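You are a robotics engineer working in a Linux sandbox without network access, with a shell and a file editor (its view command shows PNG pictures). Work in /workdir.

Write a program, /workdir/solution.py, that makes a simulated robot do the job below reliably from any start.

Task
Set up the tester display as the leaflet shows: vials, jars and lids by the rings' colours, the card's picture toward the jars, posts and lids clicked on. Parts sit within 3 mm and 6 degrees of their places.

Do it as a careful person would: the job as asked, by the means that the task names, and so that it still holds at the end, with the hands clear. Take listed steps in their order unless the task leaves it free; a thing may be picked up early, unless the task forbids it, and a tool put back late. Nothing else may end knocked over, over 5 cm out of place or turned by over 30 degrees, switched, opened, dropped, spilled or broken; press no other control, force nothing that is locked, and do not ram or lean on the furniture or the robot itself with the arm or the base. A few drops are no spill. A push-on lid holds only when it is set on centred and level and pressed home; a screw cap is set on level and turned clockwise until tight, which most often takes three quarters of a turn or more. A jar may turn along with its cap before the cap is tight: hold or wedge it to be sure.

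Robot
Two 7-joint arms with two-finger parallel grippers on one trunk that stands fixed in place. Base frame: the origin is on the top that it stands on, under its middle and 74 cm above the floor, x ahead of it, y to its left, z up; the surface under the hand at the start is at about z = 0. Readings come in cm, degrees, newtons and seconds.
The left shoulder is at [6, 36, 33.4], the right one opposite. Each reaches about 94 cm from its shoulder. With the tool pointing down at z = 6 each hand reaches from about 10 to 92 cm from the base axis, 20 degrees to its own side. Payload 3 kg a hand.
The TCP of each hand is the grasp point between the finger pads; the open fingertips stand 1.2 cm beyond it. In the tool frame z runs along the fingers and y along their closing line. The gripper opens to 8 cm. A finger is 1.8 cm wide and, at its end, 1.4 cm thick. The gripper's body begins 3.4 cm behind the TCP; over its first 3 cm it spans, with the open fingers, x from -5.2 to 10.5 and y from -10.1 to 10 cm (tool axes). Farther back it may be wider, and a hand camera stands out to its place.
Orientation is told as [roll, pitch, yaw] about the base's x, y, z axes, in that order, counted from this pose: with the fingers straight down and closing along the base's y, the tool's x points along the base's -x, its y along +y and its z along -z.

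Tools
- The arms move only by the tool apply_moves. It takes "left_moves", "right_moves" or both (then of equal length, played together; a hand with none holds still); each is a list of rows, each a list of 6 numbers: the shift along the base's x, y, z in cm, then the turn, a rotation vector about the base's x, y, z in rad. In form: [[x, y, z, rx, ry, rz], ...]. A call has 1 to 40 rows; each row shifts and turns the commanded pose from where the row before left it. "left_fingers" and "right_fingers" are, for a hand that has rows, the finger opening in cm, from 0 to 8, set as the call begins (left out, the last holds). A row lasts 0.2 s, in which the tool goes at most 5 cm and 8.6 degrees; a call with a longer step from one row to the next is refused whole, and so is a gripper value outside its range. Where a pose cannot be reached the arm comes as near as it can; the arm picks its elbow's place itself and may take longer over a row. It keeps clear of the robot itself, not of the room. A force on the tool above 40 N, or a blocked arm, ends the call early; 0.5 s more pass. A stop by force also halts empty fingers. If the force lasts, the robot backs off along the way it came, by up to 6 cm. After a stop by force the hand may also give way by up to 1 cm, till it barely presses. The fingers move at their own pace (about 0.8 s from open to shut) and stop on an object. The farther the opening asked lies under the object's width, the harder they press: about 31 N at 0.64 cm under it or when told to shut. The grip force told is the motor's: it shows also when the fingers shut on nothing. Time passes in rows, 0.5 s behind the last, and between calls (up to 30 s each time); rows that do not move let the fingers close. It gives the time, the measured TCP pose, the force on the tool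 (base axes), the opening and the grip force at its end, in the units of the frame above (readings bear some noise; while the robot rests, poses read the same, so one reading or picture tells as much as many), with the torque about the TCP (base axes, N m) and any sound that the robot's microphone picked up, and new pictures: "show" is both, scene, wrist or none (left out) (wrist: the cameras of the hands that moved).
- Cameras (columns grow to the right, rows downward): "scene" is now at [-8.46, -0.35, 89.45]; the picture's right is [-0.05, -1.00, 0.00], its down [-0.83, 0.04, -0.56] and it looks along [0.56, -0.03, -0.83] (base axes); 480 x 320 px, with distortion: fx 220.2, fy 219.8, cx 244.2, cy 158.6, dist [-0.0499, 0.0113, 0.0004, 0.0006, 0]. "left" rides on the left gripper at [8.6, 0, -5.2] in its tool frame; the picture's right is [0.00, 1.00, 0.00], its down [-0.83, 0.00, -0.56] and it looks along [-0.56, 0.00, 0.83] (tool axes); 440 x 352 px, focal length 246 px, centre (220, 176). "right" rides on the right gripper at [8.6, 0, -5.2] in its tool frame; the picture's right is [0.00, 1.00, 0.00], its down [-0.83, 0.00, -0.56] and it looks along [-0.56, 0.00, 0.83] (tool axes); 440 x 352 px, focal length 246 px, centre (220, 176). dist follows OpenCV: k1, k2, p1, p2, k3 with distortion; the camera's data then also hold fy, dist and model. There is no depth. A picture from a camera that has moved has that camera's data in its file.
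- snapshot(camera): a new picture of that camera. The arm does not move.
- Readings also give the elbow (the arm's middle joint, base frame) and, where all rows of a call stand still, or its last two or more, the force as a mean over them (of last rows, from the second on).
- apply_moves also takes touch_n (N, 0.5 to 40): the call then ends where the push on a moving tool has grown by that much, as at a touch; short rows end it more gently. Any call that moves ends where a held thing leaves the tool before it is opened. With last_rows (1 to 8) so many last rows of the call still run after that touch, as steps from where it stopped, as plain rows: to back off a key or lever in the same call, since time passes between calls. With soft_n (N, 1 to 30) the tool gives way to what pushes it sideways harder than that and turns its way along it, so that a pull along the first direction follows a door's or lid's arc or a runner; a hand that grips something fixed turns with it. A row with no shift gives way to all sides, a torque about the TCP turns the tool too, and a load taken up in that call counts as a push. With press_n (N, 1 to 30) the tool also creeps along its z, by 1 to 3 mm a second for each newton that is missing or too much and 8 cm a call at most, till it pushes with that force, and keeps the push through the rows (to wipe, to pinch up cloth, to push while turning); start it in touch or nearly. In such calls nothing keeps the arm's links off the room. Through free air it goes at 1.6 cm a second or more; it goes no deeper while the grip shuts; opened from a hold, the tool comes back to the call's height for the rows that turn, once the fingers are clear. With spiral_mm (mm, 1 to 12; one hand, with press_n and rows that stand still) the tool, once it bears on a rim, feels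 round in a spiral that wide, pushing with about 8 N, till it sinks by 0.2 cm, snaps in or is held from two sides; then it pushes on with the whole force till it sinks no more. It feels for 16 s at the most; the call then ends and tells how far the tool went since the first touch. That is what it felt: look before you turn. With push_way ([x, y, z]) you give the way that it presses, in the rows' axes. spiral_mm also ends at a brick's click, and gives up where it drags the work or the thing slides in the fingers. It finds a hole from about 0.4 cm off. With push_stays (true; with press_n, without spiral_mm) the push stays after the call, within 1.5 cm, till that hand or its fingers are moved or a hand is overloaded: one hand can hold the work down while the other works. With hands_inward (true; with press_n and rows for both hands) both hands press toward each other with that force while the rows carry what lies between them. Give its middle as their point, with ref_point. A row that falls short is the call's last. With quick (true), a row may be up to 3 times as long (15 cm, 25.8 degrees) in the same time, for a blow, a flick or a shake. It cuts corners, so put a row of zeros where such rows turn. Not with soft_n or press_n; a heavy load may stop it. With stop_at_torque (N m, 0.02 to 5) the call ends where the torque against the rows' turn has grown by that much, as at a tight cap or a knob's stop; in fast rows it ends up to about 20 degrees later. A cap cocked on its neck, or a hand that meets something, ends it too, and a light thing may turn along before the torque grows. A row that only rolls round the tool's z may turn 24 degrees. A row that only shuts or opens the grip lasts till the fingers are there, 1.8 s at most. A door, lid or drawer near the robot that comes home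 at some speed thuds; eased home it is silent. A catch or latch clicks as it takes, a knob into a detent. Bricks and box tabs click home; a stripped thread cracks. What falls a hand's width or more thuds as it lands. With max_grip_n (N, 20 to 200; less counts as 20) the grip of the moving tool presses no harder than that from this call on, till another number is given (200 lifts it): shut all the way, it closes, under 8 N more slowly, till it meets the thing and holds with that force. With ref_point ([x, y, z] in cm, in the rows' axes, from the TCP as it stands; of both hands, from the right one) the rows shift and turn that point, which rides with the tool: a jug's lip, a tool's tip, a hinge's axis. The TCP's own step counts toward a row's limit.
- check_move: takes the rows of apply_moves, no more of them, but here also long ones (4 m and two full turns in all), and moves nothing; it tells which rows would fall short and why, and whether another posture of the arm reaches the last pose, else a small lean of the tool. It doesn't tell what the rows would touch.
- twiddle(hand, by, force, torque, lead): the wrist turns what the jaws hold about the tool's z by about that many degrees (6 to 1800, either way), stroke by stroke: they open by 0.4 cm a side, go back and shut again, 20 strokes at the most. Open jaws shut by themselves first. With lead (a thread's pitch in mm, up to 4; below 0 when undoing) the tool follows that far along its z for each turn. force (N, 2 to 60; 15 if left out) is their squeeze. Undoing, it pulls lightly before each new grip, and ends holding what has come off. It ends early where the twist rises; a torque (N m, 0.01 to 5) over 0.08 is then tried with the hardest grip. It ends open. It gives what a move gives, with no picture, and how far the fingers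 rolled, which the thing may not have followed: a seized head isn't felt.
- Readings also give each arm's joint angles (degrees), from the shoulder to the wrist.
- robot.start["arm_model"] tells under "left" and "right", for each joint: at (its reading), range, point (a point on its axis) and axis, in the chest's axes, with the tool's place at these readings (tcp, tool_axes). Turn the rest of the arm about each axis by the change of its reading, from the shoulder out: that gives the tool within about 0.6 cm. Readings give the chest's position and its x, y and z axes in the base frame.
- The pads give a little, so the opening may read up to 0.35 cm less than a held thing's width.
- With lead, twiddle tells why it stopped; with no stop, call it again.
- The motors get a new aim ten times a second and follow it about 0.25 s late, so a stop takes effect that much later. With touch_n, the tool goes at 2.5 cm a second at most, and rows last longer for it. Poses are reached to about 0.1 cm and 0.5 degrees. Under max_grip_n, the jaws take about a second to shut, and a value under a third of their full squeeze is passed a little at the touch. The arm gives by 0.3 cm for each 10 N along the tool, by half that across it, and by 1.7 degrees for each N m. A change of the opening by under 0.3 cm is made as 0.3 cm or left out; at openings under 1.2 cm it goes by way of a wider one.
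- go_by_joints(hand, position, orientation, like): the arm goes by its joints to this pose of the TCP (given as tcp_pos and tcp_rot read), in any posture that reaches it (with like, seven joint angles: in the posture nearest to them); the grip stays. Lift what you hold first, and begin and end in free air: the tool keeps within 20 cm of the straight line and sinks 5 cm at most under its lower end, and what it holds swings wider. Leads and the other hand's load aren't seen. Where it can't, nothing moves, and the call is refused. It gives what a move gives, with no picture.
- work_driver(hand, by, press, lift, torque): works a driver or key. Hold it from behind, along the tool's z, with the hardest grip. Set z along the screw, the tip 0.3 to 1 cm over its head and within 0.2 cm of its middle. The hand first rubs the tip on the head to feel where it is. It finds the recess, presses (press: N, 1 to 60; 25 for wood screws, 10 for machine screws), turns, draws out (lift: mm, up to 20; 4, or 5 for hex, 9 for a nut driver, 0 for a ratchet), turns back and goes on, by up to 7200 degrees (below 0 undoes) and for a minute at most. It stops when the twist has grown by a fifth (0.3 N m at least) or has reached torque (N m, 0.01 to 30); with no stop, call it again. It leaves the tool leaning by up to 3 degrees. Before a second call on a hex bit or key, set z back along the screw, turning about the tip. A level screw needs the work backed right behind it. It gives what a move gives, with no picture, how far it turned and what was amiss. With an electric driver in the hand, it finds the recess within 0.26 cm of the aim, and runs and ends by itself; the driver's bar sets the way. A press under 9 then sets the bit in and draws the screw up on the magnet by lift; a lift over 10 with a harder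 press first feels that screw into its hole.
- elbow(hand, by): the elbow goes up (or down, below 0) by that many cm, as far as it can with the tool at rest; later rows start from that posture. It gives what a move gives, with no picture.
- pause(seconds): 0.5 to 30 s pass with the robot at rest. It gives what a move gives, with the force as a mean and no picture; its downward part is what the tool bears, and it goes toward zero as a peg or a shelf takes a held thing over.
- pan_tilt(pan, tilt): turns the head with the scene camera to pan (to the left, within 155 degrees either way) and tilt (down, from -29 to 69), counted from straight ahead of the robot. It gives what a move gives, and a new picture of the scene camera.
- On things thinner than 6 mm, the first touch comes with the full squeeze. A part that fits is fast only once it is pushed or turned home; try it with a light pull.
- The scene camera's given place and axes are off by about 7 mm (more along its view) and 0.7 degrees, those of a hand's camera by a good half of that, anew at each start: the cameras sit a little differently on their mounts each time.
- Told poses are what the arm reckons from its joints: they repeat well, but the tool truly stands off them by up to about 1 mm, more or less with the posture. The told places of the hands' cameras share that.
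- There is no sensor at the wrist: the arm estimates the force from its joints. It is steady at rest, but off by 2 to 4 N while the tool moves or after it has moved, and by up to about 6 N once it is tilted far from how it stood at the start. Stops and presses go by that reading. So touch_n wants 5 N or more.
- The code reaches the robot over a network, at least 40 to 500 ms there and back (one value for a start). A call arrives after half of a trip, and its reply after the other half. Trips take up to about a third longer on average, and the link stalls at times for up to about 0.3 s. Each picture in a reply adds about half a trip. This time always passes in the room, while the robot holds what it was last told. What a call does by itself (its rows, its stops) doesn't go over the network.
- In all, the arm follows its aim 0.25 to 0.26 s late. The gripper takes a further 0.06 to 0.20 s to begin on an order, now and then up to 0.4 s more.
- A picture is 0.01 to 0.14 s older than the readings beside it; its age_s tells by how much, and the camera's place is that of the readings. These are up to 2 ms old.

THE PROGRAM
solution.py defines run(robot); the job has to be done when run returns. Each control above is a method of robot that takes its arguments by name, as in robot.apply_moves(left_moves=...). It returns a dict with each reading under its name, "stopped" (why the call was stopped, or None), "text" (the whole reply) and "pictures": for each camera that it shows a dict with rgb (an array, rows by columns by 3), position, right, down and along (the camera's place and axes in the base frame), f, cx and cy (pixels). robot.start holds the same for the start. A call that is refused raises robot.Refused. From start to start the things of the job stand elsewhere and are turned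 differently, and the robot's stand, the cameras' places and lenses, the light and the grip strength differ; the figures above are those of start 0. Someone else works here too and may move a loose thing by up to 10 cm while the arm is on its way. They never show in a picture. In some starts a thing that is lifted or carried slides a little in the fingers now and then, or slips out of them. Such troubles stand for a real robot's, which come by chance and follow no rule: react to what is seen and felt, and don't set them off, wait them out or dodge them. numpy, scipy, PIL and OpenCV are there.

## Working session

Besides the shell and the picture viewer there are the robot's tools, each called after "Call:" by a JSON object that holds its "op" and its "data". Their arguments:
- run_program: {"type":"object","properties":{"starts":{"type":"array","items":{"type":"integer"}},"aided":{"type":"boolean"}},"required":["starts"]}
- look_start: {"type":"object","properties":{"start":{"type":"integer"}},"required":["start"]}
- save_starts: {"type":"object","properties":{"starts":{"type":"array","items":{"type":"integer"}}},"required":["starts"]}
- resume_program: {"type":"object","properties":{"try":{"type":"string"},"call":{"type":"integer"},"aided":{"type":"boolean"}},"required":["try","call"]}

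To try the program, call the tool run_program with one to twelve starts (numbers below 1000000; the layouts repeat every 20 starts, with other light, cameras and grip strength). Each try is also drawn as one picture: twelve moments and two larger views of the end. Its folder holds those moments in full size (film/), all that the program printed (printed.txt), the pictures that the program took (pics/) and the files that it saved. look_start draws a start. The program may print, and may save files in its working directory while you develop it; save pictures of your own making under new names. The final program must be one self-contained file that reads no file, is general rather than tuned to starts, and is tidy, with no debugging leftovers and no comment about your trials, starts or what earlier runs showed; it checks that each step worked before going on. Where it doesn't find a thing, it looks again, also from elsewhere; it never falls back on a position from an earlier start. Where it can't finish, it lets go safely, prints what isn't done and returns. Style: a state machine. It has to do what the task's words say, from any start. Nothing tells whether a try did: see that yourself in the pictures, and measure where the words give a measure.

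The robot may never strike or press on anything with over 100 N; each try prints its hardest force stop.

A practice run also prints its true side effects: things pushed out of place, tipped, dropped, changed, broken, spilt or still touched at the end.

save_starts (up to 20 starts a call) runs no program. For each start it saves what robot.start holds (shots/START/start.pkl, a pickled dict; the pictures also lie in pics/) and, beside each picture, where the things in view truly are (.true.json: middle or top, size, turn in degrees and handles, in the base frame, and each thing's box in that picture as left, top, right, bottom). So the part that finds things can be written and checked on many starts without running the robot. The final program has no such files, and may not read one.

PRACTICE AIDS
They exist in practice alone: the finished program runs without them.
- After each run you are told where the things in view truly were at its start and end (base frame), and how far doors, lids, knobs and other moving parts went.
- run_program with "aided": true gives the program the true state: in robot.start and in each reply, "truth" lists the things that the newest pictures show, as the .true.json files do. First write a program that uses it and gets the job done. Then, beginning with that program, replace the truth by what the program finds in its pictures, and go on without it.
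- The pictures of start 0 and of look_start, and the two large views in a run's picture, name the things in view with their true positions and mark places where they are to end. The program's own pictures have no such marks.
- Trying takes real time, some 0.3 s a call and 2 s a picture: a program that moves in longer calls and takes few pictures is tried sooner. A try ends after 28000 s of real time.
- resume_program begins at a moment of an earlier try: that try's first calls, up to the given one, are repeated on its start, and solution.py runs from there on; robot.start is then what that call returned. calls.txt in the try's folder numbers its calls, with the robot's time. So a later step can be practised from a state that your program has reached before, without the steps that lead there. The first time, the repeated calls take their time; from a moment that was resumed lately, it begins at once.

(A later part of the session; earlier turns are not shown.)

```bash
cd /workdir/dev; cat p3_vision.py
```

```text
# ----------------------------------------------------------------------------------- vision

CHANNELS = (*COLOURS, "coloured", "wood", "neutral", "light")


@cache
def look_of(paint):
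    """What a paint is expected to show in a view's channels: on a side, and on a face that looks up."""
    lights = {"white": (0.3, 1.0), "grey": (-0.5, 0.3), "shade": (-0.6, -0.6), "black": (-1.3, -1.3), "steel": (0.2, 0.2),
              "wood": (-0.5, 0.3)}.get(paint, (0.0, 0.0))
    blends = {None: {"wood": 0.4, "neutral": 0.6}, "print": {"teal": 0.45, "neutral": 0.55},
              "pale": {"teal": 0.22, "wood": 0.2, "neutral": 0.58}}
    shares = blends.get(paint, {paint if paint in CHANNELS else "neutral": 1.0})
    return [[shares.get(channel, 0.0) for channel in CHANNELS[:-1]] + [light] for light in lights]


def looks_along(shape, pose, eye, rays):
    """How far off a posed shape is along each ray (inf beside it), and what the channels should show there."""
    reach, index, face = shape.cast(apply(inverse(pose), eye), rays @ pose[:3, :3])
    upward = np.abs(pose[2, :3]).argmax()
    lit = face == (upward if shape.symmetry or upward == 2 else 0)
    looks = np.array([look_of(solid.paint) for solid in shape.solids] + [look_of(None)])
    return reach, looks[index, lit.astype(int)]


def ramp(value, start, end):
    return np.clip((value - start) / (end - start), 0, 1)


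def white_balance(rgb):
    """Channel gains that turn the prevailing colour of a picture, that of the table, into grey."""
    pixels = rgb[rgb.shape[0] // 12:rgb.shape[0] * 2 // 3].reshape(-1, 3).astype(float)
    pixels = pixels[(pixels.max(axis=1) < 235) & (pixels.min(axis=1) > 25)]
    tints = np.log(pixels) - np.log(pixels).mean(axis=1, keepdims=True)
    tint = np.median(tints, axis=0)
    for reach in (0.2, 0.12, 0.08):
        off = np.linalg.norm(tints - tint, axis=1)
        tint = np.median(tints[off <= max(reach, np.percentile(off, 10))], axis=0)
    return np.exp(tint.max() - tint)


class View:
    """A picture, the camera's pose, and for each pixel how much it looks like each paint."""

    def __init__(self, picture, gains, mount=None):
        rgb, self.focal = np.asarray(picture["rgb"], np.uint8), picture["f"]
        self.centre = np.array([picture["cx"], picture["cy"]]) - 0.5
        if picture.get("dist") is not None:
            ideal = np.array([[self.focal, 0, self.centre[0]], [0, self.focal, self.centre[1]], [0, 0, 1]])
            lens = ideal.copy()
            lens[1, 1] = picture.get("fy", self.focal)
            rgb = cv2.undistort(rgb, lens, np.asarray(picture["dist"], float), None, ideal)
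        axes = Rotation.from_matrix(np.array([picture[key] for key in ("right", "down", "along")]).T)
        self.told = pose_of(picture["position"], axes.as_matrix())
        self.pose = self.told if mount is None else self.told @ mount
        self.size = np.array(rgb.shape[1::-1])
        self.linear = (rgb.astype(np.float32) / 255) ** 2
        self.channels, self.yellow = self.classify(cv2.GaussianBlur(rgb.astype(np.float32) / 255, (0, 0), 0.6), gains)
        self.blurred, self.blockers = {}, []

    @staticmethod
    def classify(rgb, gains):
        burnt, rgb = ramp(rgb, 0.92, 0.98), rgb * gains.astype(np.float32)
        likely = rgb.max(axis=2, keepdims=True).repeat(3, axis=2)       # what an over-exposed channel would show
        likely[..., 0] = np.maximum(likely[..., 0], 1.7 * rgb[..., 1] - 0.7 * rgb[..., 2])
        rgb = rgb + burnt * (likely - rgb)
        hue = cv2.cvtColor(rgb, cv2.COLOR_RGB2HSV)[..., 0]
        strength = np.ptp(rgb, axis=2) / (rgb.max(axis=2) + 0.04)

        def tint(middle, width, faint):
            return ramp(np.abs(wrap(hue - middle)), 1.7 * width, width) * ramp(strength, faint, faint + 0.2)

        warm = tint(28, 13, 0.2)
        deep = ramp((rgb[..., 0] - rgb[..., 1]) / (rgb[..., 0] + 0.04), 0.31, 0.42)
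        colours = [tint(338, 16, 0.12), tint(168, 25, 0.12), warm * deep, tint(272, 22, 0.1)]
        light = np.log(rgb.mean(axis=2) + 0.05)
        channels = [*colours, np.max(colours, axis=0), warm * (1 - deep), ramp(strength, 0.42, 0.17), light]
        return np.stack(channels, axis=-1).astype(np.float32), tint(50, 5, 0.55)

    @property
    def eye(self):
        return self.pose[:3, 3]

    def project(self, points):
        local = (points - self.eye) @ self.pose[:3, :3]
        return local[..., :2] / np.maximum(local[..., 2:], 1e-3) * self.focal + self.centre

    def on_level(self, pixels, z):
        """Where the rays through these pixels meet the height z."""
        rays = np.column_stack([(pixels - self.centre) / self.focal, np.ones(len(pixels))]) @ self.pose[:3, :3].T
        return self.eye + rays * ((z - self.eye[2]) / np.minimum(rays[:, 2], -1e-3))[:, None]

    def inside(self, pixels, margin=3):
        return np.all((pixels > margin) & (pixels < self.size - 1 - margin), axis=-1)

    def channels_at(self, pixels, blur=0):
        if blur not in self.blurred:
            self.blurred[blur] = cv2.blur(self.channels, (2 * blur + 1, 2 * blur + 1))
        pixels = np.clip(pixels + 0.5, 0, self.size - 1).astype(np.int32)
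        return self.blurred[blur].reshape(-1, len(CHANNELS)).take(pixels[..., 1] * self.size[0] + pixels[..., 0], axis=0)

    def near_paint(self, points, paint, pixels):
        size = 2 * int(pixels) + 1
        mask = cv2.dilate((self.channels[..., CHANNELS.index(paint)] > 0.5).astype(np.uint8), np.ones((size, size)))
        column, row = np.rint(self.project(points)).astype(int).T
        return mask[row, column] > 0

    def may_hide(self, shape, pose, bodies):
        """Those of the bodies, and of the view's own blockers, that are in line with a shape."""
        def cone(shape, pose):
            toward = apply(pose, shape.middle) - self.eye
            return unit(toward), np.arcsin(min(1.0, (shape.radius + 1) / np.linalg.norm(toward)))

        axis, width = cone(shape, pose)
        bodies = [(body, *cone(*body)) for body in [*self.blockers, *bodies]]
        return [body for body, toward, wide in bodies if toward @ axis > np.cos(min(np.pi, width + wide))]

    def meets(self, points, bodies):
        """On the rays through these points: how far behind each the nearest body is, and its look."""
        rays, reach = unit(points - self.eye), np.linalg.norm(points - self.eye, axis=1)
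        nearest, looks = np.full(len(points), np.inf), np.zeros((len(points), len(CHANNELS)))
        for shape, pose in bodies:
            toward = apply(pose, shape.middle) - self.eye
            near = np.flatnonzero(toward @ toward - (rays @ toward) ** 2 < shape.radius ** 2)
            if len(near):
                met, look = looks_along(shape, pose, self.eye, rays[near])
                nearer = met < nearest[near]
                nearest[near[nearer]], looks[near[nearer]] = met[nearer], look[nearer]
        return nearest - reach, looks


@dataclass
class Outline:
    """Points on the lines that a shape shows to an eye, in the shape's frame."""
    points: np.ndarray
    across: np.ndarray      # unit vectors across the lines, square to the line of sight
    length: np.ndarray      # less than 1 for foreshortened lines
    looks: np.ndarray       # what the channels should show on either side
    depth: np.ndarray       # how far behind the line the shape is on that side (inf beside it)

    @property
    def step(self):
        return self.looks[:, 0] - self.looks[:, 1]

    @property
    def matters(self):
        return np.minimum((self.step ** 2).sum(axis=1), 1) * self.length

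    def only(self, keep):
        return Outline(*(values[keep] for values in vars(self).values()))

    def distinct(self):
        return self.only(((self.step ** 2).sum(axis=1) > 0.12) & (self.matters > 0.03))


def outline_of(shape, pose, eye, spacing, blur):
    points, tangents = shape.edges(apply(inverse(pose), eye), spacing)
    sights = points - apply(inverse(pose), eye)
    across = np.cross(unit(sights), tangents)
    across, length = unit(across), np.linalg.norm(across, axis=1)

    def either_side(offset):
        rays = unit(sights[:, None] + across[:, None] * [[offset], [-offset]]).reshape(-1, 3)
        met, looks = looks_along(shape, pose, eye, rays @ pose[:3, :3].T)
        return met.reshape(-1, 2) - np.linalg.norm(sights, axis=1)[:, None], looks.reshape(-1, 2, len(CHANNELS))

    behind, sharp = either_side(0.015)
    shows = (np.abs(behind).min(axis=1) < 0.3) & (behind.max(axis=1) > -0.1)
    points, sights, across, length, sharp = (values[shows] for values in (points, sights, across, length, sharp))
    behind, looks = either_side(blur)
    outline = Outline(points, across, length, looks, behind)
    return outline.only(((sharp[:, 0] - sharp[:, 1] - 0.5 * outline.step) * outline.step).sum(axis=1) > 0).distinct()


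def evidence(step, measured):
    """How well measured changes across lines agree with the expected ones, 1 at best."""
    return np.clip(np.einsum("...c,...c", unit(step).astype(np.float32), measured) / 0.6, -0.5, 1)


@dataclass
class Match:
    pose: np.ndarray
    quality: float = 0.0        # the share of the outline in view that the picture bears out
    in_view: float = 0.0        # the share of the outline that is in the picture and not hidden
    painted: float = 0.0        # how well the shape's own paints show within it
    covariance: np.ndarray = None

    @property
    def score(self):
        """How sure it is that this is the thing, when nothing says that it should be here."""
        return self.quality * self.painted * min(1.0, 0.25 + self.in_view / 1.2)


def find_edges(view, outline, pose, reach):
    """Looks across the outline for edges: their offsets in pixels, their weights, the normals."""
    points = apply(pose, outline.points)
    pixels = view.project(points)
    normals = unit(view.project(points + 0.01 * outline.across @ pose[:3, :3].T) - pixels)
    offsets = np.arange(-reach - 1.5, reach + 1.6, 0.5)
    line = pixels[:, None] + normals[:, None] * offsets[:, None]
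    along = normals[:, None, ::-1] * [0.8, -0.8]
    profile = sum(cv2.remap(view.linear, (line + k * along).astype(np.float32), None, cv2.INTER_CUBIC,
                            borderMode=cv2.BORDER_REPLICATE) for k in (-1, 0, 1)) / 3
    slope = np.linalg.norm(profile[:, 2:] - profile[:, :-2], axis=2)
    before, middle, after = slope[:, 1:-3], slope[:, 2:-2], slope[:, 3:-1]
    level = np.linalg.norm(profile[:, 6:] + profile[:, :-6], axis=2) / 2 + 0.02
    channels = view.channels_at(line)
    agrees = evidence(outline.step[:, None], channels[:, 6:] - channels[:, :-6])
    weight = (middle >= before) & (middle > after)
    weight = weight * ramp(middle / level, 0.03, 0.2) * ramp(agrees, 0.0, 0.4)
    best = (weight * np.exp(-(offsets[3:-3] / (reach + 0.5)) ** 2)).argmax(axis=1)
    at = np.arange(len(best)), best
    bend = np.minimum(before[at] - 2 * middle[at] + after[at], -1e-9)
    return offsets[3:-3][best] + np.clip(0.25 * (before[at] - after[at]) / bend, -0.3, 0.3), weight[at], normals


def visible_outline(view, shape, pose, bodies):
    """The part of a shape's outline that the view should show among the bodies, and its share of the whole."""
    pixel = max(np.linalg.norm(apply(pose, shape.middle) - view.eye), 8.0) / view.focal
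    whole = outline_of(shape, pose, view.eye, 3 * pixel, 1.3 * pixel)
    sides = whole.points[:, None] + whole.across[:, None] * [[2.5 * pixel], [-2.5 * pixel]]
    behind, backdrop = view.meets(apply(pose, sides).reshape(-1, 3), bodies)
    behind, backdrop = behind.reshape(-1, 2), backdrop.reshape(whole.looks.shape)
    covered = behind < whole.depth - 2 * pixel
    whole.looks, whole.depth = np.where(covered[..., None], backdrop, whole.looks), np.where(covered, np.inf, whole.depth)
    shows = view.inside(view.project(apply(pose, whole.points))) & (behind.min(axis=1) > -0.25 - 5 * pixel)
    wood = CHANNELS.index("wood")
    on_board = np.isinf(whole.depth) & (view.channels_at(view.project(apply(pose, sides)))[..., wood] > 0.5)
    blends_in = (on_board & (whole.looks[:, ::-1, wood] == 1)).any(axis=1)
    return whole.only(shows & ~blends_in).distinct(), shows.mean() if len(shows) else 0.0


def bias_of(view, shape, pose):
    """The covariance of what no number of edge points averages out: blur, shading and the camera's own error."""
    sight = apply(pose, shape.middle) - view.eye
    distance, size = np.linalg.norm(sight), np.sort(shape.half)[1:].mean()
    edge = 0.01 + 0.25 * distance / view.focal
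    about_middle = covariance_of([0.03 + 0.003 * distance] * 3 + [0.1 + np.degrees(edge / size)] * 3)
    about_middle[:3, :3] += np.outer(sight, sight) * (edge / size) ** 2
    to_origin = np.eye(6)
    to_origin[:3, 3:] = np.cross(np.eye(3), pose[:3, :3] @ shape.middle)
    return to_origin @ about_middle @ to_origin.T


def fit(view, shape, anchor, doubt, blockers=(), reaches=(5, 3, 2, 1.5, 1.5), start=None):
    """Moves a shape, within the covariance `doubt` of a pose, until its outline lies on the picture's edges."""
    pose, stiffness = anchor if start is None else start, np.linalg.inv(doubt)
    blockers = view.may_hide(shape, pose, blockers)
    for reach in reaches:
        outline, in_view = visible_outline(view, shape, pose, blockers)
        if len(outline.points) < 12:
            return Match(pose)
        offsets, weights, normals = find_edges(view, outline, pose, reach)
        points = apply(pose, outline.points)
        pixels = view.project(points)
        shifts = np.column_stack([((view.project(points + 1e-4 * axis) - pixels) * normals).sum(axis=1) / 1e-4
                                  for axis in np.eye(3)])
        jacobian = np.hstack([shifts, np.cross(points - pose[:3, 3], shifts)])
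        trust = weights * outline.matters
        trust = trust / 0.3 ** 2 / max(1.0, np.sqrt(trust.sum() / 10))
        twist, pull = np.zeros(6), stiffness @ twist_between(pose, anchor)
        for slack in np.geomspace(reach, max(0.5, reach / 4), 5):
            robust = trust / (1 + ((offsets - jacobian @ twist) / slack) ** 2) ** 2
            covariance = np.linalg.inv(jacobian.T @ (jacobian * robust[:, None]) + stiffness)
            twist = covariance @ (jacobian.T @ (robust * offsets) + pull)
        pose = nudged(pose, twist)
    on_edge = np.minimum(2 * weights, 1) * ramp(np.abs(offsets - jacobian @ twist), 1.3, 0.6)
    pinning = outline.matters[:, None] * outline.across ** 2
    pinned = ((on_edge @ pinning + 1) / (pinning.sum(axis=0) + 1))[shape.half.argmax()]
    sides = view.channels_at(pixels[:, None] + normals[:, None] * np.array([1.5, -1.5])[:, None])
    own = np.isfinite(outline.depth)
    paints = outline.looks[own][:, :-1].argmax(axis=1)
    shown = sides[own][np.arange(len(paints)), paints]
    painted = min([1.0] + [np.mean(shown[paints == paint]) + 2.0 / np.sum(paints == paint) for paint in np.unique(paints)])
    quality = np.average(on_edge, weights=outline.matters) * ramp(pinned, -0.2, 0.5)
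    return Match(pose, quality, in_view, ramp(painted, 0.0, 0.35), covariance + bias_of(view, shape, pose))


def best_fit(view, shape, pose, doubt, blockers=()):
    """As `fit`, but tried from all round the pose where the outline may have caught on a wrong edge."""
    best = fit(view, shape, pose, doubt, blockers)
    if best.quality < 0.93 and best.in_view > 0.1:
        step = 4 * np.linalg.norm(apply(pose, shape.skin) - view.eye, axis=1).min() / view.focal
        for shift in ((0, 0, 0), (1, 0, 0), (-1, 0, 0), (0, 1, 0), (0, -1, 0)):
            match = fit(view, shape, pose, doubt, blockers, (2.5, 2, 1.5, 1.5), shifted(pose, step * np.array(shift)))
            best = match if match.quality > best.quality + 0.02 else best
    return best


def template_of(shape, pose, eye, slack):
    """A thinned outline for searching, kept for eyes that look from about the same direction."""
    toward = apply(inverse(pose), eye) - shape.middle
    key = (np.abs(pose[2, :3]).argmax(), round(np.degrees(np.arctan2(toward[1], toward[0])) / 15), round(np.log(slack) * 3),
           round(np.degrees(np.arccos(unit(toward)[2])) / 8), round(np.log(np.linalg.norm(toward)) * 4))
    if key not in shape.templates:
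        outline = outline_of(shape, pose, eye, slack, 0.7 * slack)
        draw = np.random.default_rng(0).random(len(outline.matters)) ** (1 / outline.matters)
        shape.templates[key] = outline.only(np.argsort(-draw)[:96])
    return shape.templates[key]


def grid(middle, radius, step, height):
    line = np.arange(-radius, radius + step / 2, step)
    x, y = np.meshgrid(line, line)
    return np.stack([x + middle[0], y + middle[1], 0 * x + height], axis=-1)[np.hypot(x, y) <= radius + step]


def search_rims(view, rims, height, middle, radius, count=3):
    """The likeliest (x, y, yaw) of a pattern of thin white lines at a height, given as points (x, y, weight)."""
    cell, margin = 0.25, 14.0
    ridges = cv2.morphologyEx(np.sqrt(view.linear).min(axis=2), cv2.MORPH_TOPHAT, np.ones((11, 11)))
    line = np.arange(-radius - margin, radius + margin, cell)
    x, y = np.meshgrid(line + middle[0], line + middle[1])
    pixels = view.project(np.stack([x, y, 0 * x + height], axis=-1)).astype(np.float32)
    level = cv2.remap(ramp(ridges, 0.06, 0.35), pixels, None, cv2.INTER_LINEAR)
    level = cv2.dilate(level, np.ones((3, 3))) - 0.7 * cv2.blur(level, (13, 13))
    found, bins = [], np.arange(-margin - cell / 2, margin + cell, cell)
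    for yaw in range(0, 180, 2):
        across, along = (rims[:, :2] @ turn("z", yaw)[:2, :2].T).T
        kernel = np.histogram2d(along, across, bins, weights=rims[:, 2])[0]
        agrees = cv2.filter2D(level, -1, kernel, borderType=cv2.BORDER_CONSTANT)
        best = agrees.argmax()
        found.append((agrees.flat[best], x.flat[best], y.flat[best], yaw))
    places = []
    for _, *place in sorted(found, reverse=True):
        if len(places) < count and all(np.hypot(*np.subtract(place, other)[:2]) > 2 for other in places):
            places.append(place)
    return places


def search(view, shape, rest, middle, radius, paint=None, count=4):
    """The likeliest poses of a shape that rests as in `rest`, turned anyhow, within `radius` of `middle`."""
    centre = apply(rest, shape.middle)
    rest = shifted(rest, -centre * [1, 1, 0])
    distance = np.linalg.norm(view.eye - [middle[0], middle[1], centre[2]])
    slack = max(2 * distance / view.focal, shape.radius / 14)
    spots = grid(middle, radius, 1.4 * slack, centre[2])
    spots = spots[view.inside(view.project(spots))]
    if paint is not None:
        spots = spots[view.near_paint(spots, paint, shape.half[:2].max() * view.focal / distance)]
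    period = shape.symmetry if tilt_of(rest) < 1 else 360
    span = np.linalg.norm(apply(rest, shape.skin)[:, :2], axis=1).max()
    yaws = np.linspace(0, period, max(1, int(np.radians(period) * span / slack / 1.2)), endpoint=False)
    tiles = np.floor(spots[:, :2] / (0.3 * distance))
    found = []
    for tile in np.unique(tiles, axis=0):
        for yaw in yaws:
            origins, turned = spots[(tiles == tile).all(axis=1)] * [1, 1, 0], upright(0, 0, 0, yaw) @ rest
            template = template_of(shape, turned, view.eye - origins.mean(axis=0), slack)
            points, across = apply(turned, template.points), slack * template.across @ turned[:3, :3].T
            total, blur = np.zeros(len(origins)), int(0.8 * slack * view.focal / np.linalg.norm(view.eye - origins[0]))
            for stage, keep in ((slice(0, 16), 20 + len(origins) // 8), (slice(16, 48), 10), (slice(48, 96), 2)):
                ahead, behind = (view.project(origins[:, None] + points[stage] + side * across[stage]) for side in (1, -1))
                agrees = evidence(template.step[stage], view.channels_at(ahead, blur) - view.channels_at(behind, blur))
                total = total + np.where(view.inside(ahead), agrees, 0.15).sum(axis=1)
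                best = np.argsort(-total)[:keep]
                origins, total = origins[best], total[best]
            found += [(score / max(len(points), 24), shifted(turned, origin)) for score, origin in zip(total, origins)]
    poses = []
    for _, pose in sorted(found, key=lambda entry: -entry[0]):
        if len(poses) < count and all(shape.separation(pose, other) > 4 * slack for other in poses):
            poses.append(pose)
    return poses
```

```bash
cd /workdir/dev; cat p5_world.py
```

```text
# ------------------------------------------------------------------------------------ world

WORK_RADIUS = 55.0                  # the parts lie within this distance of the plinth
LOOSE = covariance_of((0.8, 0.8, 0.4, 3, 3, 8))
IN_HOLDER = covariance_of((0.8, 0.8, 0.06, 0.3, 0.3, 6))
STANDING = covariance_of((0.5, 0.5, 0.08, 0.2, 0.2, 2))
SEATED = covariance_of((0.15, 0.15, 0.04, 0.3, 0.3, 1))
CERTAIN, SURE, LIKELY = 0.8, 0.6, 0.45      # scores that end a search, that make a find, and that bear out a guess


@dataclass(eq=False)
class Thing:
    kind: str
    shape: Shape
    colour: str = None
    base: "Thing" = None            # what it is to be set on
    seat: np.ndarray = None         # its place there, in the base's frame
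    pose: np.ndarray = None
    doubt: np.ndarray = None        # the pose's covariance, in the thing's own axes
    score: float = 0.0              # of the match that found it; 0 while it is missing
    placed: bool = False
    clicked: bool = False
    dropped: bool = False
    tries: int = 0
    shunned: tuple = ()             # tool poses at which a step with it went wrong

    def __str__(self):
        return f"{self.colour} {self.kind}" if self.colour else self.kind

    @property
    def middle(self):
        return apply(self.pose, self.shape.middle)

    @property
    def looseness(self):
        """How far from a guess, and from its way of resting, the thing may be found."""
        return {"plinth": STANDING, "card": IN_HOLDER}.get(self.kind, LOOSE)

    def seat_pose(self):
        """Its place on its base, turned as nearly as may be to how it is now."""
        return self.shape.nearest_alike(self.base.pose @ self.seat, self.pose)

    def is_seated(self, pose):
        """Whether the thing sits in its place when it is at that pose. A click has proved the last millimetres."""
        twist = twist_between(self.shape.nearest_alike(self.base.pose @ self.seat, pose), pose)
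        errors = np.linalg.norm(twist[:2]) / 0.3, abs(twist[2]) / 0.3, np.degrees(np.linalg.norm(twist[3:])) / 5
        return max(errors) < (4 if self.clicked else 1)

    def believe(self, pose, covariance):
        frame = np.kron(np.eye(2), pose[:3, :3])
        self.pose, self.doubt = pose, frame.T @ covariance @ frame

    def observe(self, match):
        """Blends a match into the estimate, or starts afresh from it where the two disagree."""
        pose, covariance = match.pose, match.covariance
        if self.score:
            frame = np.kron(np.eye(2), self.pose[:3, :3])
            known = frame @ self.doubt @ frame.T
            twist, weight = twist_between(self.pose, pose), np.linalg.inv(known + covariance)
            if twist @ weight @ twist < 25:
                pose, covariance = nudged(self.pose, known @ weight @ twist), known - known @ weight @ known
        self.believe(pose, covariance)
        self.score = max(self.score, match.score)

    def resting_pose(self):
        """The estimate without a tilt that is too small to be real; a round thing that lies has -x up."""
        pose, axis = self.pose, self.pose[:3, 2]
        if tilt_of(pose) < 45 and np.linalg.norm(axis[:2]) * self.shape.radius < 0.15:
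            pose = pose_of(axes=turn("z", yaw_of(pose)))
        elif tilt_of(pose) >= 45 and not self.shape.symmetry:
            pose = pose_of(axes=turn("z", np.degrees(np.arctan2(axis[1], axis[0]))) @ turn("y", tilt_of(pose)))
        return pose_of(self.middle - pose[:3, :3] @ self.shape.middle, pose[:3, :3])


def rests_of(thing):
    """The ways in which a thing may rest on the table or a board, the usual one first."""
    tilts = [0]
    if thing.kind == "vial" or (thing.kind in ("post", "jar") and thing.tries):
        tilts += [90]
    if thing.dropped:
        tilts += [25, 65]
    axes = [turn(axis, tilt) for tilt in tilts for axis in ("yx" if tilt and thing.shape.symmetry else "y")]
    return [pose_of((0, 0, BOARD_TOP / 2 - (thing.shape.skin @ each[2]).min()), each) for each in axes]


def shows_picture(view, pose):
    """Whether the card's picture is on its side of -y; None if the view is too flat to tell."""
    eye = apply(inverse(pose), view.eye)
    x, z = np.meshgrid(np.linspace(-8.5, 8.5, 18), np.linspace(3.2, 7.6, 6))
    points = np.column_stack([x.ravel(), np.full(x.size, 0.2 * np.sign(eye[1])), z.ravel()])
    pixels = view.project(apply(pose, points))
    clear = view.inside(pixels) & (view.meets(apply(pose, points), view.blockers)[0] > 0)
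    if abs(unit(eye - points.mean(axis=0))[1]) < 0.25 or clear.mean() < 0.5:
        return None
    return bool((view.channels_at(pixels[clear])[:, CHANNELS.index("teal")].mean() > 0.2) == (eye[1] < 0))


def slot_at_foot(view, pose, before):
    """Whether a lying post is the other way round: by its dark slot, or else by its pose before."""
    toward = unit(apply(inverse(pose), view.eye) - (0, 0, 4))
    y, z = np.meshgrid(np.linspace(-0.5, 0.5, 11), (6.7, 7.1, 7.5, 1.3, 0.9, 0.5))
    side = apply(pose, np.stack([0 * y + 1.3 * np.sign(toward[0]), y, z], axis=-1))
    top, foot = view.channels_at(view.project(side))[..., CHANNELS.index("light")].min(axis=1).reshape(2, 3).mean(axis=1)
    if abs(toward[0]) > 0.35 and abs(top - foot) > 0.2:
        return foot < top
    return before is not None and pose[:3, 2] @ before[:3, 2] < 0


class World:
    """What is known to be on the table."""

    def __init__(self, fixtures):
        self.plinth = Thing("plinth", plinth_shape(COLOURS))
        self.parts, self.fixtures = [], list(fixtures)
        self.footing = [(0.0, 0.0)]         # points that are known to be on the table

    def list_parts(self, ring_colours):
        """The parts and their places, in the leaflet's order."""
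        plinth = self.plinth
        riser = Thing("riser", riser_shape(), None, plinth, upright(0, RISER_ROW, PLINTH_TOP))
        columns = list(zip(ring_colours, COLUMNS))
        jars = [Thing("jar", jar_shape(colour), colour, plinth, upright(x, RING_ROW, PLINTH_TOP)) for colour, x in columns]
        self.parts = [
            *(Thing("post", post_shape(), None, plinth, upright(x, POST_ROW, PLINTH_TOP)) for x in both_ways(POST_SPAN)),
            riser,
            Thing("card", card_shape(), None, plinth, upright(0, POST_ROW, PLINTH_TOP + SLOT_FLOOR)),
            *(Thing("vial", vial_shape(colour), colour, riser, upright(x, 0, RISER_TOP)) for colour, x in columns),
            *jars,
            *(Thing("lid", lid_shape(jar.colour), jar.colour, jar, upright(0, 0, JAR_SHOULDER)) for jar in jars)]

    def bodies(self, *but):
        """Everything to keep off, a missing part included where it was last seen."""
        things = [thing for thing in (self.plinth, *self.parts) if thing.pose is not None and thing not in but]
        return [(thing.shape, thing.pose) for thing in things] + self.fixtures

    def carry_along(self, base, pose):
        """Gives a thing a new pose, and moves what is set on it likewise."""
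        for part in self.parts:
            if part.placed and part.base is base:
                self.carry_along(part, pose @ inverse(base.pose) @ part.pose)
        base.pose = pose

    def match(self, view, thing, doubt=None, quick=False):
        pose = upright(*thing.pose[:2, 3], 0, yaw_of(thing.pose)) if thing is self.plinth else thing.pose
        doubt = thing.looseness if doubt is None else doubt
        return (fit if quick else best_fit)(view, thing.shape, pose, doubt, self.bodies(thing))

    def find(self, view, thing, middle, radius):
        """The best match for a thing in a region, unless a surer find stands there already."""
        best, others = Match(np.eye(4)), self.bodies(thing)
        for poses in self.guesses(view, thing, middle, radius):
            for pose in poses:
                match = fit(view, thing.shape, pose, thing.looseness, others, reaches=(7, 4, 3, 2, 1.5))
                if thing.dropped and (15 < tilt_of(match.pose) < 75 or apply(match.pose, thing.shape.skin)[:, 2].min() > 2.0):
                    match.painted *= 0.85       # it is less likely to lean, or to lie on top of something
                if match.score > max(best.score, SURE) and self.has_room(thing, match):
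                    best = match
            if best.score > CERTAIN:
                break
        if thing.kind == "post" and tilt_of(best.pose) > 45 and slot_at_foot(view, best.pose, thing.pose):
            best.pose = best.pose @ pose_of(2 * thing.shape.middle, turn("y", 180))
        return best

    def guesses(self, view, thing, middle, radius):
        """Poses to try, for one way of resting after another. Only a dropped part can lie on the display."""
        known = [] if thing.pose is None else [thing.pose, thing.seat_pose()] if thing.dropped else [thing.pose]
        if thing.kind in RIMS:
            places = search_rims(view, RIMS[thing.kind], BOARD_TOP + 2 * thing.shape.half[2], middle, radius)
            yield known + [upright(x, y, BOARD_TOP, yaw + flip) for x, y, yaw in places for flip in range(0, thing.shape.symmetry, 180)]
        elif thing is self.plinth:
            yield [pose @ upright(0, 0, 0, flip) for pose in search(view, thing.shape.core, np.eye(4), middle, radius) for flip in (0, 180)]
        else:
            for rest in rests_of(thing):
                poses = search(view, thing.shape, rest, middle, radius, thing.colour)
                yield known + [self.on_top(view, thing, pose) if thing.dropped else pose for pose in poses]
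                known = []

    def on_top(self, view, thing, pose):
        """A pose moved toward the eye until it rests on the display and not within it."""
        toward = view.eye - apply(pose, thing.shape.middle)
        while pose[2, 3] < view.eye[2] / 2 and self.sinks_in(thing, pose, 0.1):
            pose = shifted(pose, 0.25 * toward / toward[2])
        return pose

    def sinks_in(self, thing, pose, depth):
        display = [other for other in (self.plinth, *self.parts) if other is self.plinth or other.placed]
        return any(gap_between(thing.shape, pose, other.shape.core if thing.dropped else other.shape, other.pose, 0.0) < -depth
                   for other in display if other is not thing)

    def rivals(self, thing, pose):
        """The loose parts that are thought to stand where a thing is seen."""
        return [other for other in self.parts if other is not thing and other.score and not other.placed
                and (gap_between(thing.shape, pose, other.shape, other.pose, 0.0) < -0.35
                     or np.linalg.norm(apply(pose, thing.shape.middle) - other.middle) < 1.5)]

    def has_room(self, thing, match):
        return ((thing is self.plinth or not self.sinks_in(thing, match.pose, 0.35))
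                and all(rival.score < match.score - 0.1 for rival in self.rivals(thing, match.pose)))

    def adopt(self, thing, match):
        """Takes a find as the thing's new pose; whatever was thought to stand there is missing."""
        for rival in self.rivals(thing, match.pose):
            rival.score = 0.0
        if thing.pose is not None:
            match.pose = thing.shape.nearest_alike(match.pose, thing.pose)
        thing.score = 0.0
        thing.observe(match)

    def discover(self, view, thing, middle, radius, to_beat=0.0):
        match = self.find(view, thing, middle, radius)
        if match.score > to_beat:
            self.adopt(thing, match)
        return match.score > to_beat

    def follow(self, view, thing, careful=False):
        """Brings a loose thing's pose up to date. False if the view should show it and does not."""
        edge_on = thing.kind == "card" and shows_picture(view, thing.pose) is None
        match = self.match(view, thing, SEATED if edge_on else None, quick=not careful)
        if match.in_view < 0.4 or (edge_on and match.quality > LIKELY):
            return True
        if match.quality < (CERTAIN if careful else LIKELY):
            found = self.find(view, thing, thing.middle, 12.0)
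            if found.score > match.score + 0.1:
                self.adopt(thing, found)
                return True
        if match.quality > LIKELY:
            thing.observe(match)
        return match.quality > LIKELY

    def update(self, view, but=None):
        """Follows the loose parts near the camera."""
        for part in self.parts:
            if (part.score and not part.placed and part is not but and np.linalg.norm(part.middle - view.eye) < 48
                    and view.inside(view.project(part.middle))):
                self.follow(view, part)

    def scan(self, view, middle, radius):
        """Searches a region for the missing parts, the large ones first, and for better matches of the others."""
        for _ in range(2):
            wanted = sorted((part for part in self.parts if part.score < 0.88 and not part.placed),
                            key=lambda part: part.colour is not None)
            if not [part for part in wanted if self.discover(view, part, middle, radius, part.score + 0.05)]:
                break

    def places_to_search(self, scene):
        """Spots that together cover the work area, first those that show the most wood and colour."""
        points = grid(self.plinth.middle, WORK_RADIUS, 1.5, 1.5)
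        points = points[scene.inside(scene.project(points))]
        seen = scene.channels_at(scene.project(points))
        weights = 0.03 + seen[:, CHANNELS.index("wood")] + 10 * seen[:, CHANNELS.index("coloured")]
        spots = grid(self.plinth.middle, WORK_RADIUS - 15, 4.0, 1.5)
        cover = ramp(np.linalg.norm(spots[:, None] - points, axis=2), 26, 8)
        for _ in range(10):
            best = (cover @ weights).argmax()
            weights = weights * (1 - cover[best]) ** 2
            yield spots[best]


def bare_spots(view, footing, middle, radius, size):
    """Points on the table or a board around which the view shows nothing but even ground."""
    spots, table = [], cv2.convexHull(np.array(footing, np.float32))
    for spot in grid(middle, radius, 2.5, BOARD_TOP / 2):
        points = grid(spot, size, 0.7, spot[2])
        if (cv2.pointPolygonTest(table, spot[:2].tolist(), False) > 0 and view.inside(view.project(points)).all()
                and (view.meets(points, view.blockers)[0] > 0).all()):
            seen = view.channels_at(view.project(points), blur=1)
            wood, light = seen[:, CHANNELS.index("wood")], seen[:, CHANNELS.index("light")]
            if np.ptp(wood) < 0.6 and np.ptp(light) < 0.7 and seen[:, CHANNELS.index("coloured")].max() < 0.5:
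                spots.append(spot * [1, 1, 2 * (wood.mean() > 0.5)])
    return spots


def clutter_in(scene, middle):
    """The yellow cloth that lies beside the work, as columns to keep off."""
    points = grid(middle, WORK_RADIUS + 10, 1.0, 4.0)
    points = points[scene.inside(scene.project(points))]
    column, row = np.rint(scene.project(points)).astype(int).T
    cells, counts = np.unique(np.round(points[scene.yellow[row, column] > 0.5, :2] / 5), axis=0, return_counts=True)
    return [(Shape([Tube("cloth", 3.0, (0, 7.0))]), upright(*(5 * cell), 0)) for cell in cells[counts > 10]]


def best_match(view, shape, middle, radius):
    """The best match for a large thing that stands on the table."""
    doubt = covariance_of((2, 2, 0.5, 0.7, 0.7, 6))
    matches = [fit(view, shape, pose, doubt, reaches=(9, 6, 4, 3, 2, 1.5))
               for pose in search(view, shape, np.eye(4), middle, radius)]
    return max(matches, key=lambda match: match.score, default=Match(np.eye(4)))


def read_rings(views, poses):
    """The turn (0 or 180) that puts the plinth's rings on its side of -y, and their colours along x."""
    angle = np.linspace(0, 2 * np.pi, 24, endpoint=False)
    circle = np.column_stack([2.13 * np.cos(angle), 2.13 * np.sin(angle), np.full(len(angle), 2.0)])
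    rings = np.array([circle + [x, RING_ROW, 0] for x in COLUMNS])
    readings = []
    for flip in (0, 180):
        shown = 0
        for view, pose in zip(views, poses):
            points = apply(pose @ upright(0, 0, 0, flip), rings)
            shown = shown + view.channels_at(view.project(points))[..., :len(COLOURS)].mean(axis=1) / len(views)
        order = linear_sum_assignment(-shown)
        readings.append((shown[order].mean(), flip, [COLOURS[index] for index in order[1]]))
    strength, flip, colours = max(readings)
    if strength < 0.15:
        raise Trouble("the rings' colours cannot be made out")
    return flip, colours


def calibrate(views, matches):
    """How a hand's camera really sits on its mount, and the pose of the thing that all views show."""
    start = upright(*matches[0].pose[:2, 3], 0, yaw_of(matches[0].pose))
    spreads = np.array([0.6, 0.6, 0.6, *np.radians([0.7] * 3), 9, 9, 0.04, *np.radians([0.1, 0.1, 30])])
    weights = [np.linalg.cholesky(np.linalg.inv(match.covariance)).T for match in matches]

    def residuals(values):
        mount, pose = nudged(np.eye(4), values[:6]), nudged(start, values[6:])
        misses = [weight @ twist_between(match.pose, view.pose @ inverse(view.told @ mount) @ pose)
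                  for view, match, weight in zip(views, matches, weights)]
        return np.concatenate([*misses, values / spreads])

    values = least_squares(residuals, np.zeros(12), x_scale=spreads, loss="soft_l1", f_scale=2.0).x
    return nudged(np.eye(4), values[:6]), nudged(start, values[6:])
```

```bash
cd /workdir/dev; cat p6_plan.py; cat p2_parts.py
```

```text
# --------------------------------------------------------------------------------- planning


@dataclass(frozen=True)
class Grip:
    """Where the TCP is in the part's frame, how the hand is turned there, and the width it spans."""
    z: float
    width: float
    x: float = 0.0
    heading: float = 0.0
    lean: float = 0.0
    aside: float = 0.0      # how far the TCP is off the part's axis, toward the side that the hand leans to
    cost: float = 0.0

    @property
    def pose(self):
        return upright(self.x, 0, self.z, self.heading) @ pose_of((-np.sign(self.lean) * self.aside, 0, 0), tool_axes(0, self.lean))


def lying_grips(heights, width, aside, heading=0, leans=(48, -70, 43, -76, 55, 90, -90)):
    """Grips for a part that lies: from the side of its top, or else from straight above."""
    return [Grip(z, width, 0, heading, lean, aside, 1.0 + 0.1 * rank + 0.2 * place)
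            for place, z in enumerate(heights) for rank, lean in enumerate(leans)]


GRIPS = {
    "post": [Grip(6.0, 1.8), Grip(6.0, 2.6, heading=90, cost=0.4), Grip(6.4, 1.8, lean=15, cost=0.6),
             *(Grip(6.2, 1.8, lean=lean, cost=0.8) for lean in both_ways(30)),
             *lying_grips([6.0], 1.8, 0.35), *lying_grips([6.0], 2.6, 0.72, heading=90)],
    "riser": [Grip(2.8, 4.4), *(Grip(4.3, 2.94, x, heading=90, cost=1.5) for x in both_ways(2.9)),
              *(Grip(4.45, 2.94, x, heading=90, lean=lean, cost=4.0) for x in both_ways(2.9) for lean in both_ways(20))],
    "card": [Grip(7.2, 0.4), Grip(7.2, 0.4, heading=180)],
    "vial": [Grip(3.6, 2.2, lean=10), Grip(5.6, 1.44, lean=10, cost=0.6), Grip(3.9, 2.2, lean=-38, cost=0.9),
             *lying_grips([3.3, 4.0], 2.2, 0.55)],
    "jar": [Grip(2.35, 3.74, lean=8), Grip(2.45, 3.74, lean=16, cost=0.4), Grip(2.35, 3.74, cost=0.4),
            *lying_grips([2.6], 3.74, 0.6, leans=(-60, 33)), *lying_grips([1.4], 3.74, 0.6, leans=(90, -90, 120, -120))],
    "lid": [Grip(1.5, 3.76, lean=8), Grip(1.6, 3.76, lean=16, cost=0.4), Grip(1.45, 3.76, cost=0.4)]}
SINKS = {"post": 0.93, "riser": 1.15, "card": 1.8, "vial": 1.2, "jar": 0.77, "lid": 0.7}    # how deep each goes in
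CLICKS = ("post", "lid")
WIDE_PLAY, CLOSE_PLAY = 1.3, 0.6    # by how much the fingers open beyond a part's width
MOST_SLIDE = 3.5                    # how far a part can slide in the fingers and still be held


@dataclass
class Plan:
    arm: Arm
    grip: Grip
    opening: float
    pick: np.ndarray        # tool poses
    place: np.ndarray
    cost: float


def clearance(shapes, tool, bodies, enough=2.0):
    """The least gap between shapes that ride on the tool and the bodies."""
    return min([enough] + [gap_between(shape, tool @ hold, *body, enough) for shape, hold in shapes for body in bodies])


def hand_shapes(opening):
    return [(HAND_BODY, np.eye(4)), (fingers_shape(opening), np.eye(4))]


def stance_cost(arm, tool, hand, bodies):
    """How awkward it is to have the hand at a pose: inf if it touches something or is out of reach."""
    lowest = [apply(tool, shape.skin)[:, 2].min() for shape, _ in hand]
    if lowest[0] < BOARD_TOP + 0.2 or lowest[1] < 0.05:
        return np.inf
    postures = [arm.solve(shifted(tool, lift * UP)) for lift in (0, 8)]
    if any(joints is None for joints in postures):
        return np.inf
    gap = clearance(hand, tool, bodies)
    elbow, wrist = arm.forward(postures[0])[2][[3, 5]]
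    forearm = np.linspace(elbow, wrist, 6)
    gap = min([gap] + [shape.distance(apply(inverse(pose), forearm)) - 7.5 for shape, pose in bodies if shape.radius > 15])
    if gap < 0.15:
        return np.inf
    return 1.5 * max(0.0, 1.3 - gap) ** 2 + max(0.0, 1 - min(map(arm.leeway, postures)) / 25) ** 2


def cheapest(options, cost_of, limit=np.inf):
    """Of (least cost, option) pairs, the one whose full cost is lowest and under the limit."""
    best = limit, None
    for least, option in sorted(options, key=lambda entry: entry[0]):
        if least >= best[0] - 0.02:
            break
        cost = least + cost_of(option)
        if cost < best[0]:
            best = cost, option
    return best


def shyness(thing, tool):
    """The cost of going about a step in the same way as when it went wrong."""
    return sum(1.5 * ramp(abs(wrap(heading_of(tool) - heading_of(old))), 60, 10)
               for old in thing.shunned if np.linalg.norm((tool - old)[:2, 3]) < 12)


def tools_for(thing, pose, hold):
    """The tool poses that put a thing at a pose, or at one that looks the same, with the hand above it."""
    tools = [pose @ upright(0, 0, 0, spin) @ inverse(hold) for spin in range(0, 360, thing.shape.symmetry or 15)]
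    return [tool for tool in tools if abs(tool[2, 1]) < 0.45 and tool[2, 2] < -0.2]


def plan_place(world, arm, thing, end, hold, width):
    """The cost and the tool pose for setting a thing down at a pose; the camera best looks from the display's front."""
    front, hand, bodies = yaw_of(world.plinth.pose) + 90, hand_shapes(width + CLOSE_PLAY), world.bodies(thing)
    options = [(0.3 * abs(wrap(heading_of(tool) - front)) / 90 * (not thing.shape.symmetry)
                + 5 * abs(tool[2, 1]) + shyness(thing, tool), tool) for tool in tools_for(thing, end, hold)]
    return cheapest(options, lambda tool: stance_cost(arm, tool, hand, bodies))


def plan_pick(world, arm, thing, start, grip, place, limit):
    """The cost, and the tool pose and opening, for taking a thing with little turning of the wrist till `place`."""
    wrist, sense, middle = arm.solve(place)[6], np.sign(arm.axes[6, 2]), arm.limits[6].mean()
    hands, bodies = {play: hand_shapes(grip.width + play) for play in (WIDE_PLAY, CLOSE_PLAY)}, world.bodies(thing)
    options = []
    for tool in tools_for(thing, start, inverse(grip.pose)):
        angle = wrist + sense * (arm.bearing_of(place) - heading_of(place) + heading_of(tool) - arm.bearing_of(tool))
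        cost = 0.4 * abs(wrap(angle - middle) + middle - wrist) / 180 + 2 * abs(tool[2, 1]) + shyness(thing, tool)
        options += [(cost + 2.0 * (play == CLOSE_PLAY), (tool, play)) for play in hands]
    return cheapest(options, lambda option: stance_cost(arm, option[0], hands[option[1]], bodies), limit)


def plan_transfer(world, arms, thing, start, end, places=None):
    """The best hand and grip for taking a thing from one pose to another, or None.

    `places` keeps the ways of setting it down for further calls with the same end.
    """
    best, places = None, {} if places is None else places
    for grip in GRIPS[thing.kind]:
        for arm in sorted(arms, key=lambda arm: np.linalg.norm(arm.shoulder - start[:3, 3])):
            least, limit = grip.cost + np.linalg.norm(arm.shoulder - start[:3, 3]) / 100, best.cost if best else np.inf
            if least >= limit or not tools_for(thing, start, inverse(grip.pose)):
                continue
            if (arm, grip) not in places:
                places[arm, grip] = plan_place(world, arm, thing, end, inverse(grip.pose), grip.width)
            place_cost, place = places[arm, grip]
            if place is not None:
                pick_cost, pick = plan_pick(world, arm, thing, start, grip, place, limit - least - place_cost)
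                if pick is not None:
                    best = Plan(arm, grip, grip.width + pick[1], pick[0], place, least + place_cost + pick_cost)
    return best


def plan_detour(world, arms, thing, spots):
    """A pose at one of the spots, stood up if need be, from which a thing can go on to its seat; or None."""
    rest, bodies, places = thing.resting_pose(), world.bodies(thing), {}
    lies = tilt_of(rest) > 45
    settling = np.radians(wrap(tilt_of(rest), 90)) * unit(np.cross(rest[:3, 2], UP))
    settled = pose_of(axes=nudged(rest, [0, 0, 0, *settling])[:3, :3])
    settled = shifted(settled, -np.append(apply(settled, thing.shape.middle)[:2], apply(settled, thing.shape.skin)[:, 2].min()))

    def awkwardness(spot):
        room = min([9.0] + [shape.distance(apply(inverse(pose), spot[None])) for shape, pose in bodies])
        return np.linalg.norm(spot - thing.middle) / 10 - room

    def first_leg(pose):
        plan = plan_transfer(world, arms, thing, rest, pose)
        return plan.cost / 4 if plan else np.inf

    tried, best = [], (np.inf, None)
    for spot in sorted(spots, key=awkwardness):
        if len(tried) < 12 and best[0] > 2.0 and all(np.linalg.norm(spot - other) > 5 for other in tried):
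            tried.append(spot)
            poses = [upright(*spot, yaw) @ stance for stance in ([np.eye(4), settled] if lies else [settled])
                     for yaw in (range(0, 360, 30) if thing.shape.symmetry or lies else [0])]
            onward = [(plan_transfer(world, arms, thing, pose, thing.seat_pose(), places), pose) for pose in poses
                      if clearance([(thing.shape, np.eye(4))], pose, bodies) > 1.0]
            better = cheapest([(plan.cost, pose) for plan, pose in onward if plan], first_leg, best[0])
            best = best if better[1] is None else better
    return best[1]


def plan_look(world, arms, point, distance, lean, headings):
    """The hand and tool pose from which a camera sees a point, given (cost, heading) pairs."""
    options = []
    for cost, heading in headings:
        for more in (0, 15, 30):
            axes = tool_axes(heading, lean + more)
            tool = pose_of(point - axes @ apply(CAMERA_IN_TOOL, (0, -0.08 * distance, distance)), axes)
            options += [(cost + more / 10 + np.linalg.norm(arm.shoulder - point) / 50, (arm, tool)) for arm in arms]
    hand, bodies = hand_shapes(8), world.bodies()
    return cheapest(options, lambda option: 3 * stance_cost(*option, hand, bodies))[1]


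def plan_peek(world, arm, view, tried):
    """A tool pose near the first one tried from which the camera should see the plinth past the held part; or None."""
    plinth, hand, bodies = world.plinth, hand_shapes(arm.gap), world.bodies(world.plinth, arm.held)

    def cost_of(tool):
        ahead = copy(view)
        ahead.pose = tool @ inverse(arm.pose) @ view.pose
        in_hand = [(fingers_shape(arm.gap), tool), (arm.held.shape, tool @ arm.hold)]
        in_view = visible_outline(ahead, plinth.shape, plinth.pose, in_hand + bodies)[1]
        return stance_cost(arm, tool, hand, bodies) + 10 * max(0.0, 0.5 - in_view)

    tools = [shifted(tried[0], turn("z", heading_of(tried[0])) @ step) for step in product((0, -9, 9), (0, -9, 9), (0, 8))]
    return cheapest([(np.linalg.norm(tool[:3, 3] - arm.pose[:3, 3]) / 20, tool) for tool in tools
                     if all(np.linalg.norm(tool[:3, 3] - old[:3, 3]) > 4 for old in tried)], cost_of)[1]


def plan_opening(arm, width, bodies):
    """The widest opening for which the fingers have room where they are."""
    openings = width + CLOSE_PLAY + 0.5 * np.arange(5)
    room = np.minimum.accumulate([clearance(hand_shapes(opening)[1:], arm.pose, bodies, 0.55) for opening in openings])
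    return openings[room > room[0] - 0.05][-1]


def plan_route(arm, goal, bodies):
    """The lowest height at which the hand and its load, even if that slides, can cross to above a goal."""
    load = [(arm.held.shape, shifted(arm.hold, (0, 0, slide))) for slide in (0, MOST_SLIDE) if arm.held]
    shapes = hand_shapes(arm.gap) + load
    height, bodies = max(arm.pose[2, 3], goal[2, 3]), [body for body in bodies if body[0] not in (SHOULDER, NECK)]
    for tool in arm.line(arm.pose, goal, 2.0, 8.0):
        hangs = tool[2, 3] - min(apply(tool @ hold, shape.skin)[:, 2].min() for shape, hold in shapes)
        height = max(height, hangs + BOARD_TOP + 2.0)
        while height < FLYING_HEIGHT and clearance(shapes, raised(tool, height), bodies, 1.5) < 1.5:
            height += 1.0
    return height


# ------------------------------------------------------------------------ the kit and the hand

COLOURS = ("pink", "teal", "orange", "purple")
BOARD_TOP = 0.6                     # the parts stand on the table or on boards this thick
PLINTH_TOP, RISER_TOP, SLOT_FLOOR, JAR_SHOULDER = 1.4, 2.8, 6.2, 2.4
COLUMNS = (-8.7, -2.9, 2.9, 8.7)    # rings and collars, along the plinth
RING_ROW, RISER_ROW, POST_ROW, POST_SPAN = -5.5, 1.4, 7.1, 7.0


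def both_ways(half):
    return -half, half


def plinth_shape(ring_colours):
    solids = [Box("white", both_ways(12.2), both_ways(8.8), (0.4, PLINTH_TOP - 0.02))]
    for x, colour in zip(COLUMNS, ring_colours):
        solids += [Tube(colour, 2.25, z, bore, (x, RING_ROW)) for z, bore in (((PLINTH_TOP, 2.03), 1.99), ((2.03, 2.17), 2.16))]
    for side in (-1, 1):
        solids.append(Tube("steel", 0.37, (PLINTH_TOP, 2.55), at=(side * 5.8, RISER_ROW)))
        for offset in (-0.6, 0.6):
            solids.append(Tube("steel", 0.22, (PLINTH_TOP, 2.33), at=(side * POST_SPAN + offset, POST_ROW)))
    return Shape(solids)


def post_shape(slot="shade", top="grey"):
    """A bar with a slot across its upper end, wider at the mouth."""
    solids = [Box("grey", both_ways(1.3), both_ways(0.9), (0, SLOT_FLOOR - 0.01)),
              Box(slot, both_ways(1.295), both_ways(0.245), (SLOT_FLOOR - 0.02, SLOT_FLOOR))]
    for side in (-1, 1):
        for paint, half, inner, outer, z in (("grey", 1.3, 0.25, 0.9, (SLOT_FLOOR - 0.02, 7.74)), ("grey", 1.3, 0.41, 0.9, (7.73, 7.995)),
                                             (slot, 1.295, 0.245, 0.41, (SLOT_FLOOR, 7.75)), (top, 1.295, 0.413, 0.897, (7.99, 8.0))):
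            solids.append(Box(paint, both_ways(half), sorted((side * inner, side * outer)), z))
    return Shape(solids, 180)


SHADED_POST = post_shape("black", "black")      # as it looks under the hand that holds it


def riser_shape():
    collars = [Tube("white", 1.47, (RISER_TOP, 4.0), bore=1.24, at=(x, 0)) for x in COLUMNS]
    return Shape([Box("wood", both_ways(10.8), both_ways(2.2), (0, RISER_TOP)), *collars], 180)


def card_shape():
    """The picture is on the side of -y; the back is plain."""
    return Shape([Box("white", both_ways(10.0), (-0.19, 0.2), (0, 8.4)),
                  Box("print", both_ways(9.99), (-0.2, -0.18), (2.4, 8.39)),
                  Box("pale", both_ways(9.99), (-0.2, -0.18), (0.005, 2.4))])


RIMS = {    # thin white lines on top of a part, as (x, y, weight); a negative weight marks where a line must have ended
    "riser": np.array([(x + 1.35 * np.cos(angle), 1.35 * np.sin(angle), 1) for x in COLUMNS for angle in np.arange(0, 6.2, 0.2)]),
    "card": np.array([(x, 0, 1 if abs(x) < 10 else -1) for x in spread(13.0, 0.2)])}


def holder_shape():
    return Shape([Box("wood", both_ways(5.0), both_ways(1.0), (0, 1.0))])


def vial_shape(colour):
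    return Shape([Tube(colour, 1.1, (0, 1.7)), Tube("white", 1.12, (1.7, 3.58)), Tube(colour, 1.1, (3.58, 4.0)),
                  Tube(colour, 0.95, (4.0, 4.25)), Tube(colour, 0.75, (4.25, 6.28))], 0)


def jar_shape(colour):
    return Shape([Tube(colour, 1.9, (0, JAR_SHOULDER)), Tube(colour, 1.52, (JAR_SHOULDER, 3.08)),
                  Tube("white", 1.38, (3.08, 3.11))], 0)


def lid_shape(colour):
    return Shape([Tube(colour, 1.9, (0, 1.15)), Tube(colour, 1.83, (1.15, 1.29)), Tube("white", 0.91, (1.29, 1.31))], 0)


def leaflet_shape():
    """The leaflet on its stand, facing -y."""
    sheet = Slanted(Box("white", both_ways(20.8), (0, 30.0), (-0.2, 0)), pose_of(axes=turn("x", 60)))
    return Shape([sheet, Box("white", both_ways(20.8), (0, 19.0), (0, 0.2))])


def fingers_shape(opening):
    solids = []
    for side in (-1, 1):
        for paint, half, inner, outer, z in (("black", 0.9, 0.0, 1.4, (-0.8, 1.2)), ("steel", 0.95, 0.3, 2.0, (-1.7, -0.8)),
                                             ("steel", 1.05, 0.9, 2.7, (-3.7, -1.7))):
            y = sorted((side * (opening / 2 + inner), side * (opening / 2 + outer)))
            solids.append(Box(paint, both_ways(half), y, z))
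    return Shape(solids)


HAND_BODY = Shape([
    Box("white", both_ways(2.1), both_ways(10.3), (-7.0, -3.6)),
    Box("white", both_ways(3.1), both_ways(10.3), (-10.5, -7.0)),
    Box("grey", (-5.25, -2.0), both_ways(1.7), (-8.0, -4.2)),
    Box("grey", (7.5, 11.2), both_ways(1.6), (-8.0, -4.2)),
    Box("grey", (2.0, 7.5), both_ways(0.7), (-10.0, -6.4)),
    Tube("white", 9.0, (-15.0, -10.5)),
    Tube("white", 5.5, (-30.0, -15.0))])
SHOULDER = Shape([Tube("white", 9.5, (0, 10.0)), Tube("white", 12.0, (10.0, 43.0))])      # with room to turn
NECK = Shape([Tube("black", 6.5, (0, 28.0)), Tube("black", 5.0, (28.0, 70.0), at=(-5.0, 0))])
CAMERA_IN_TOOL = pose_of((8.6, 0, -5.2), np.array([[0, 1, 0], [-0.828, 0, -0.5608], [-0.5608, 0, 0.828]]).T)
```

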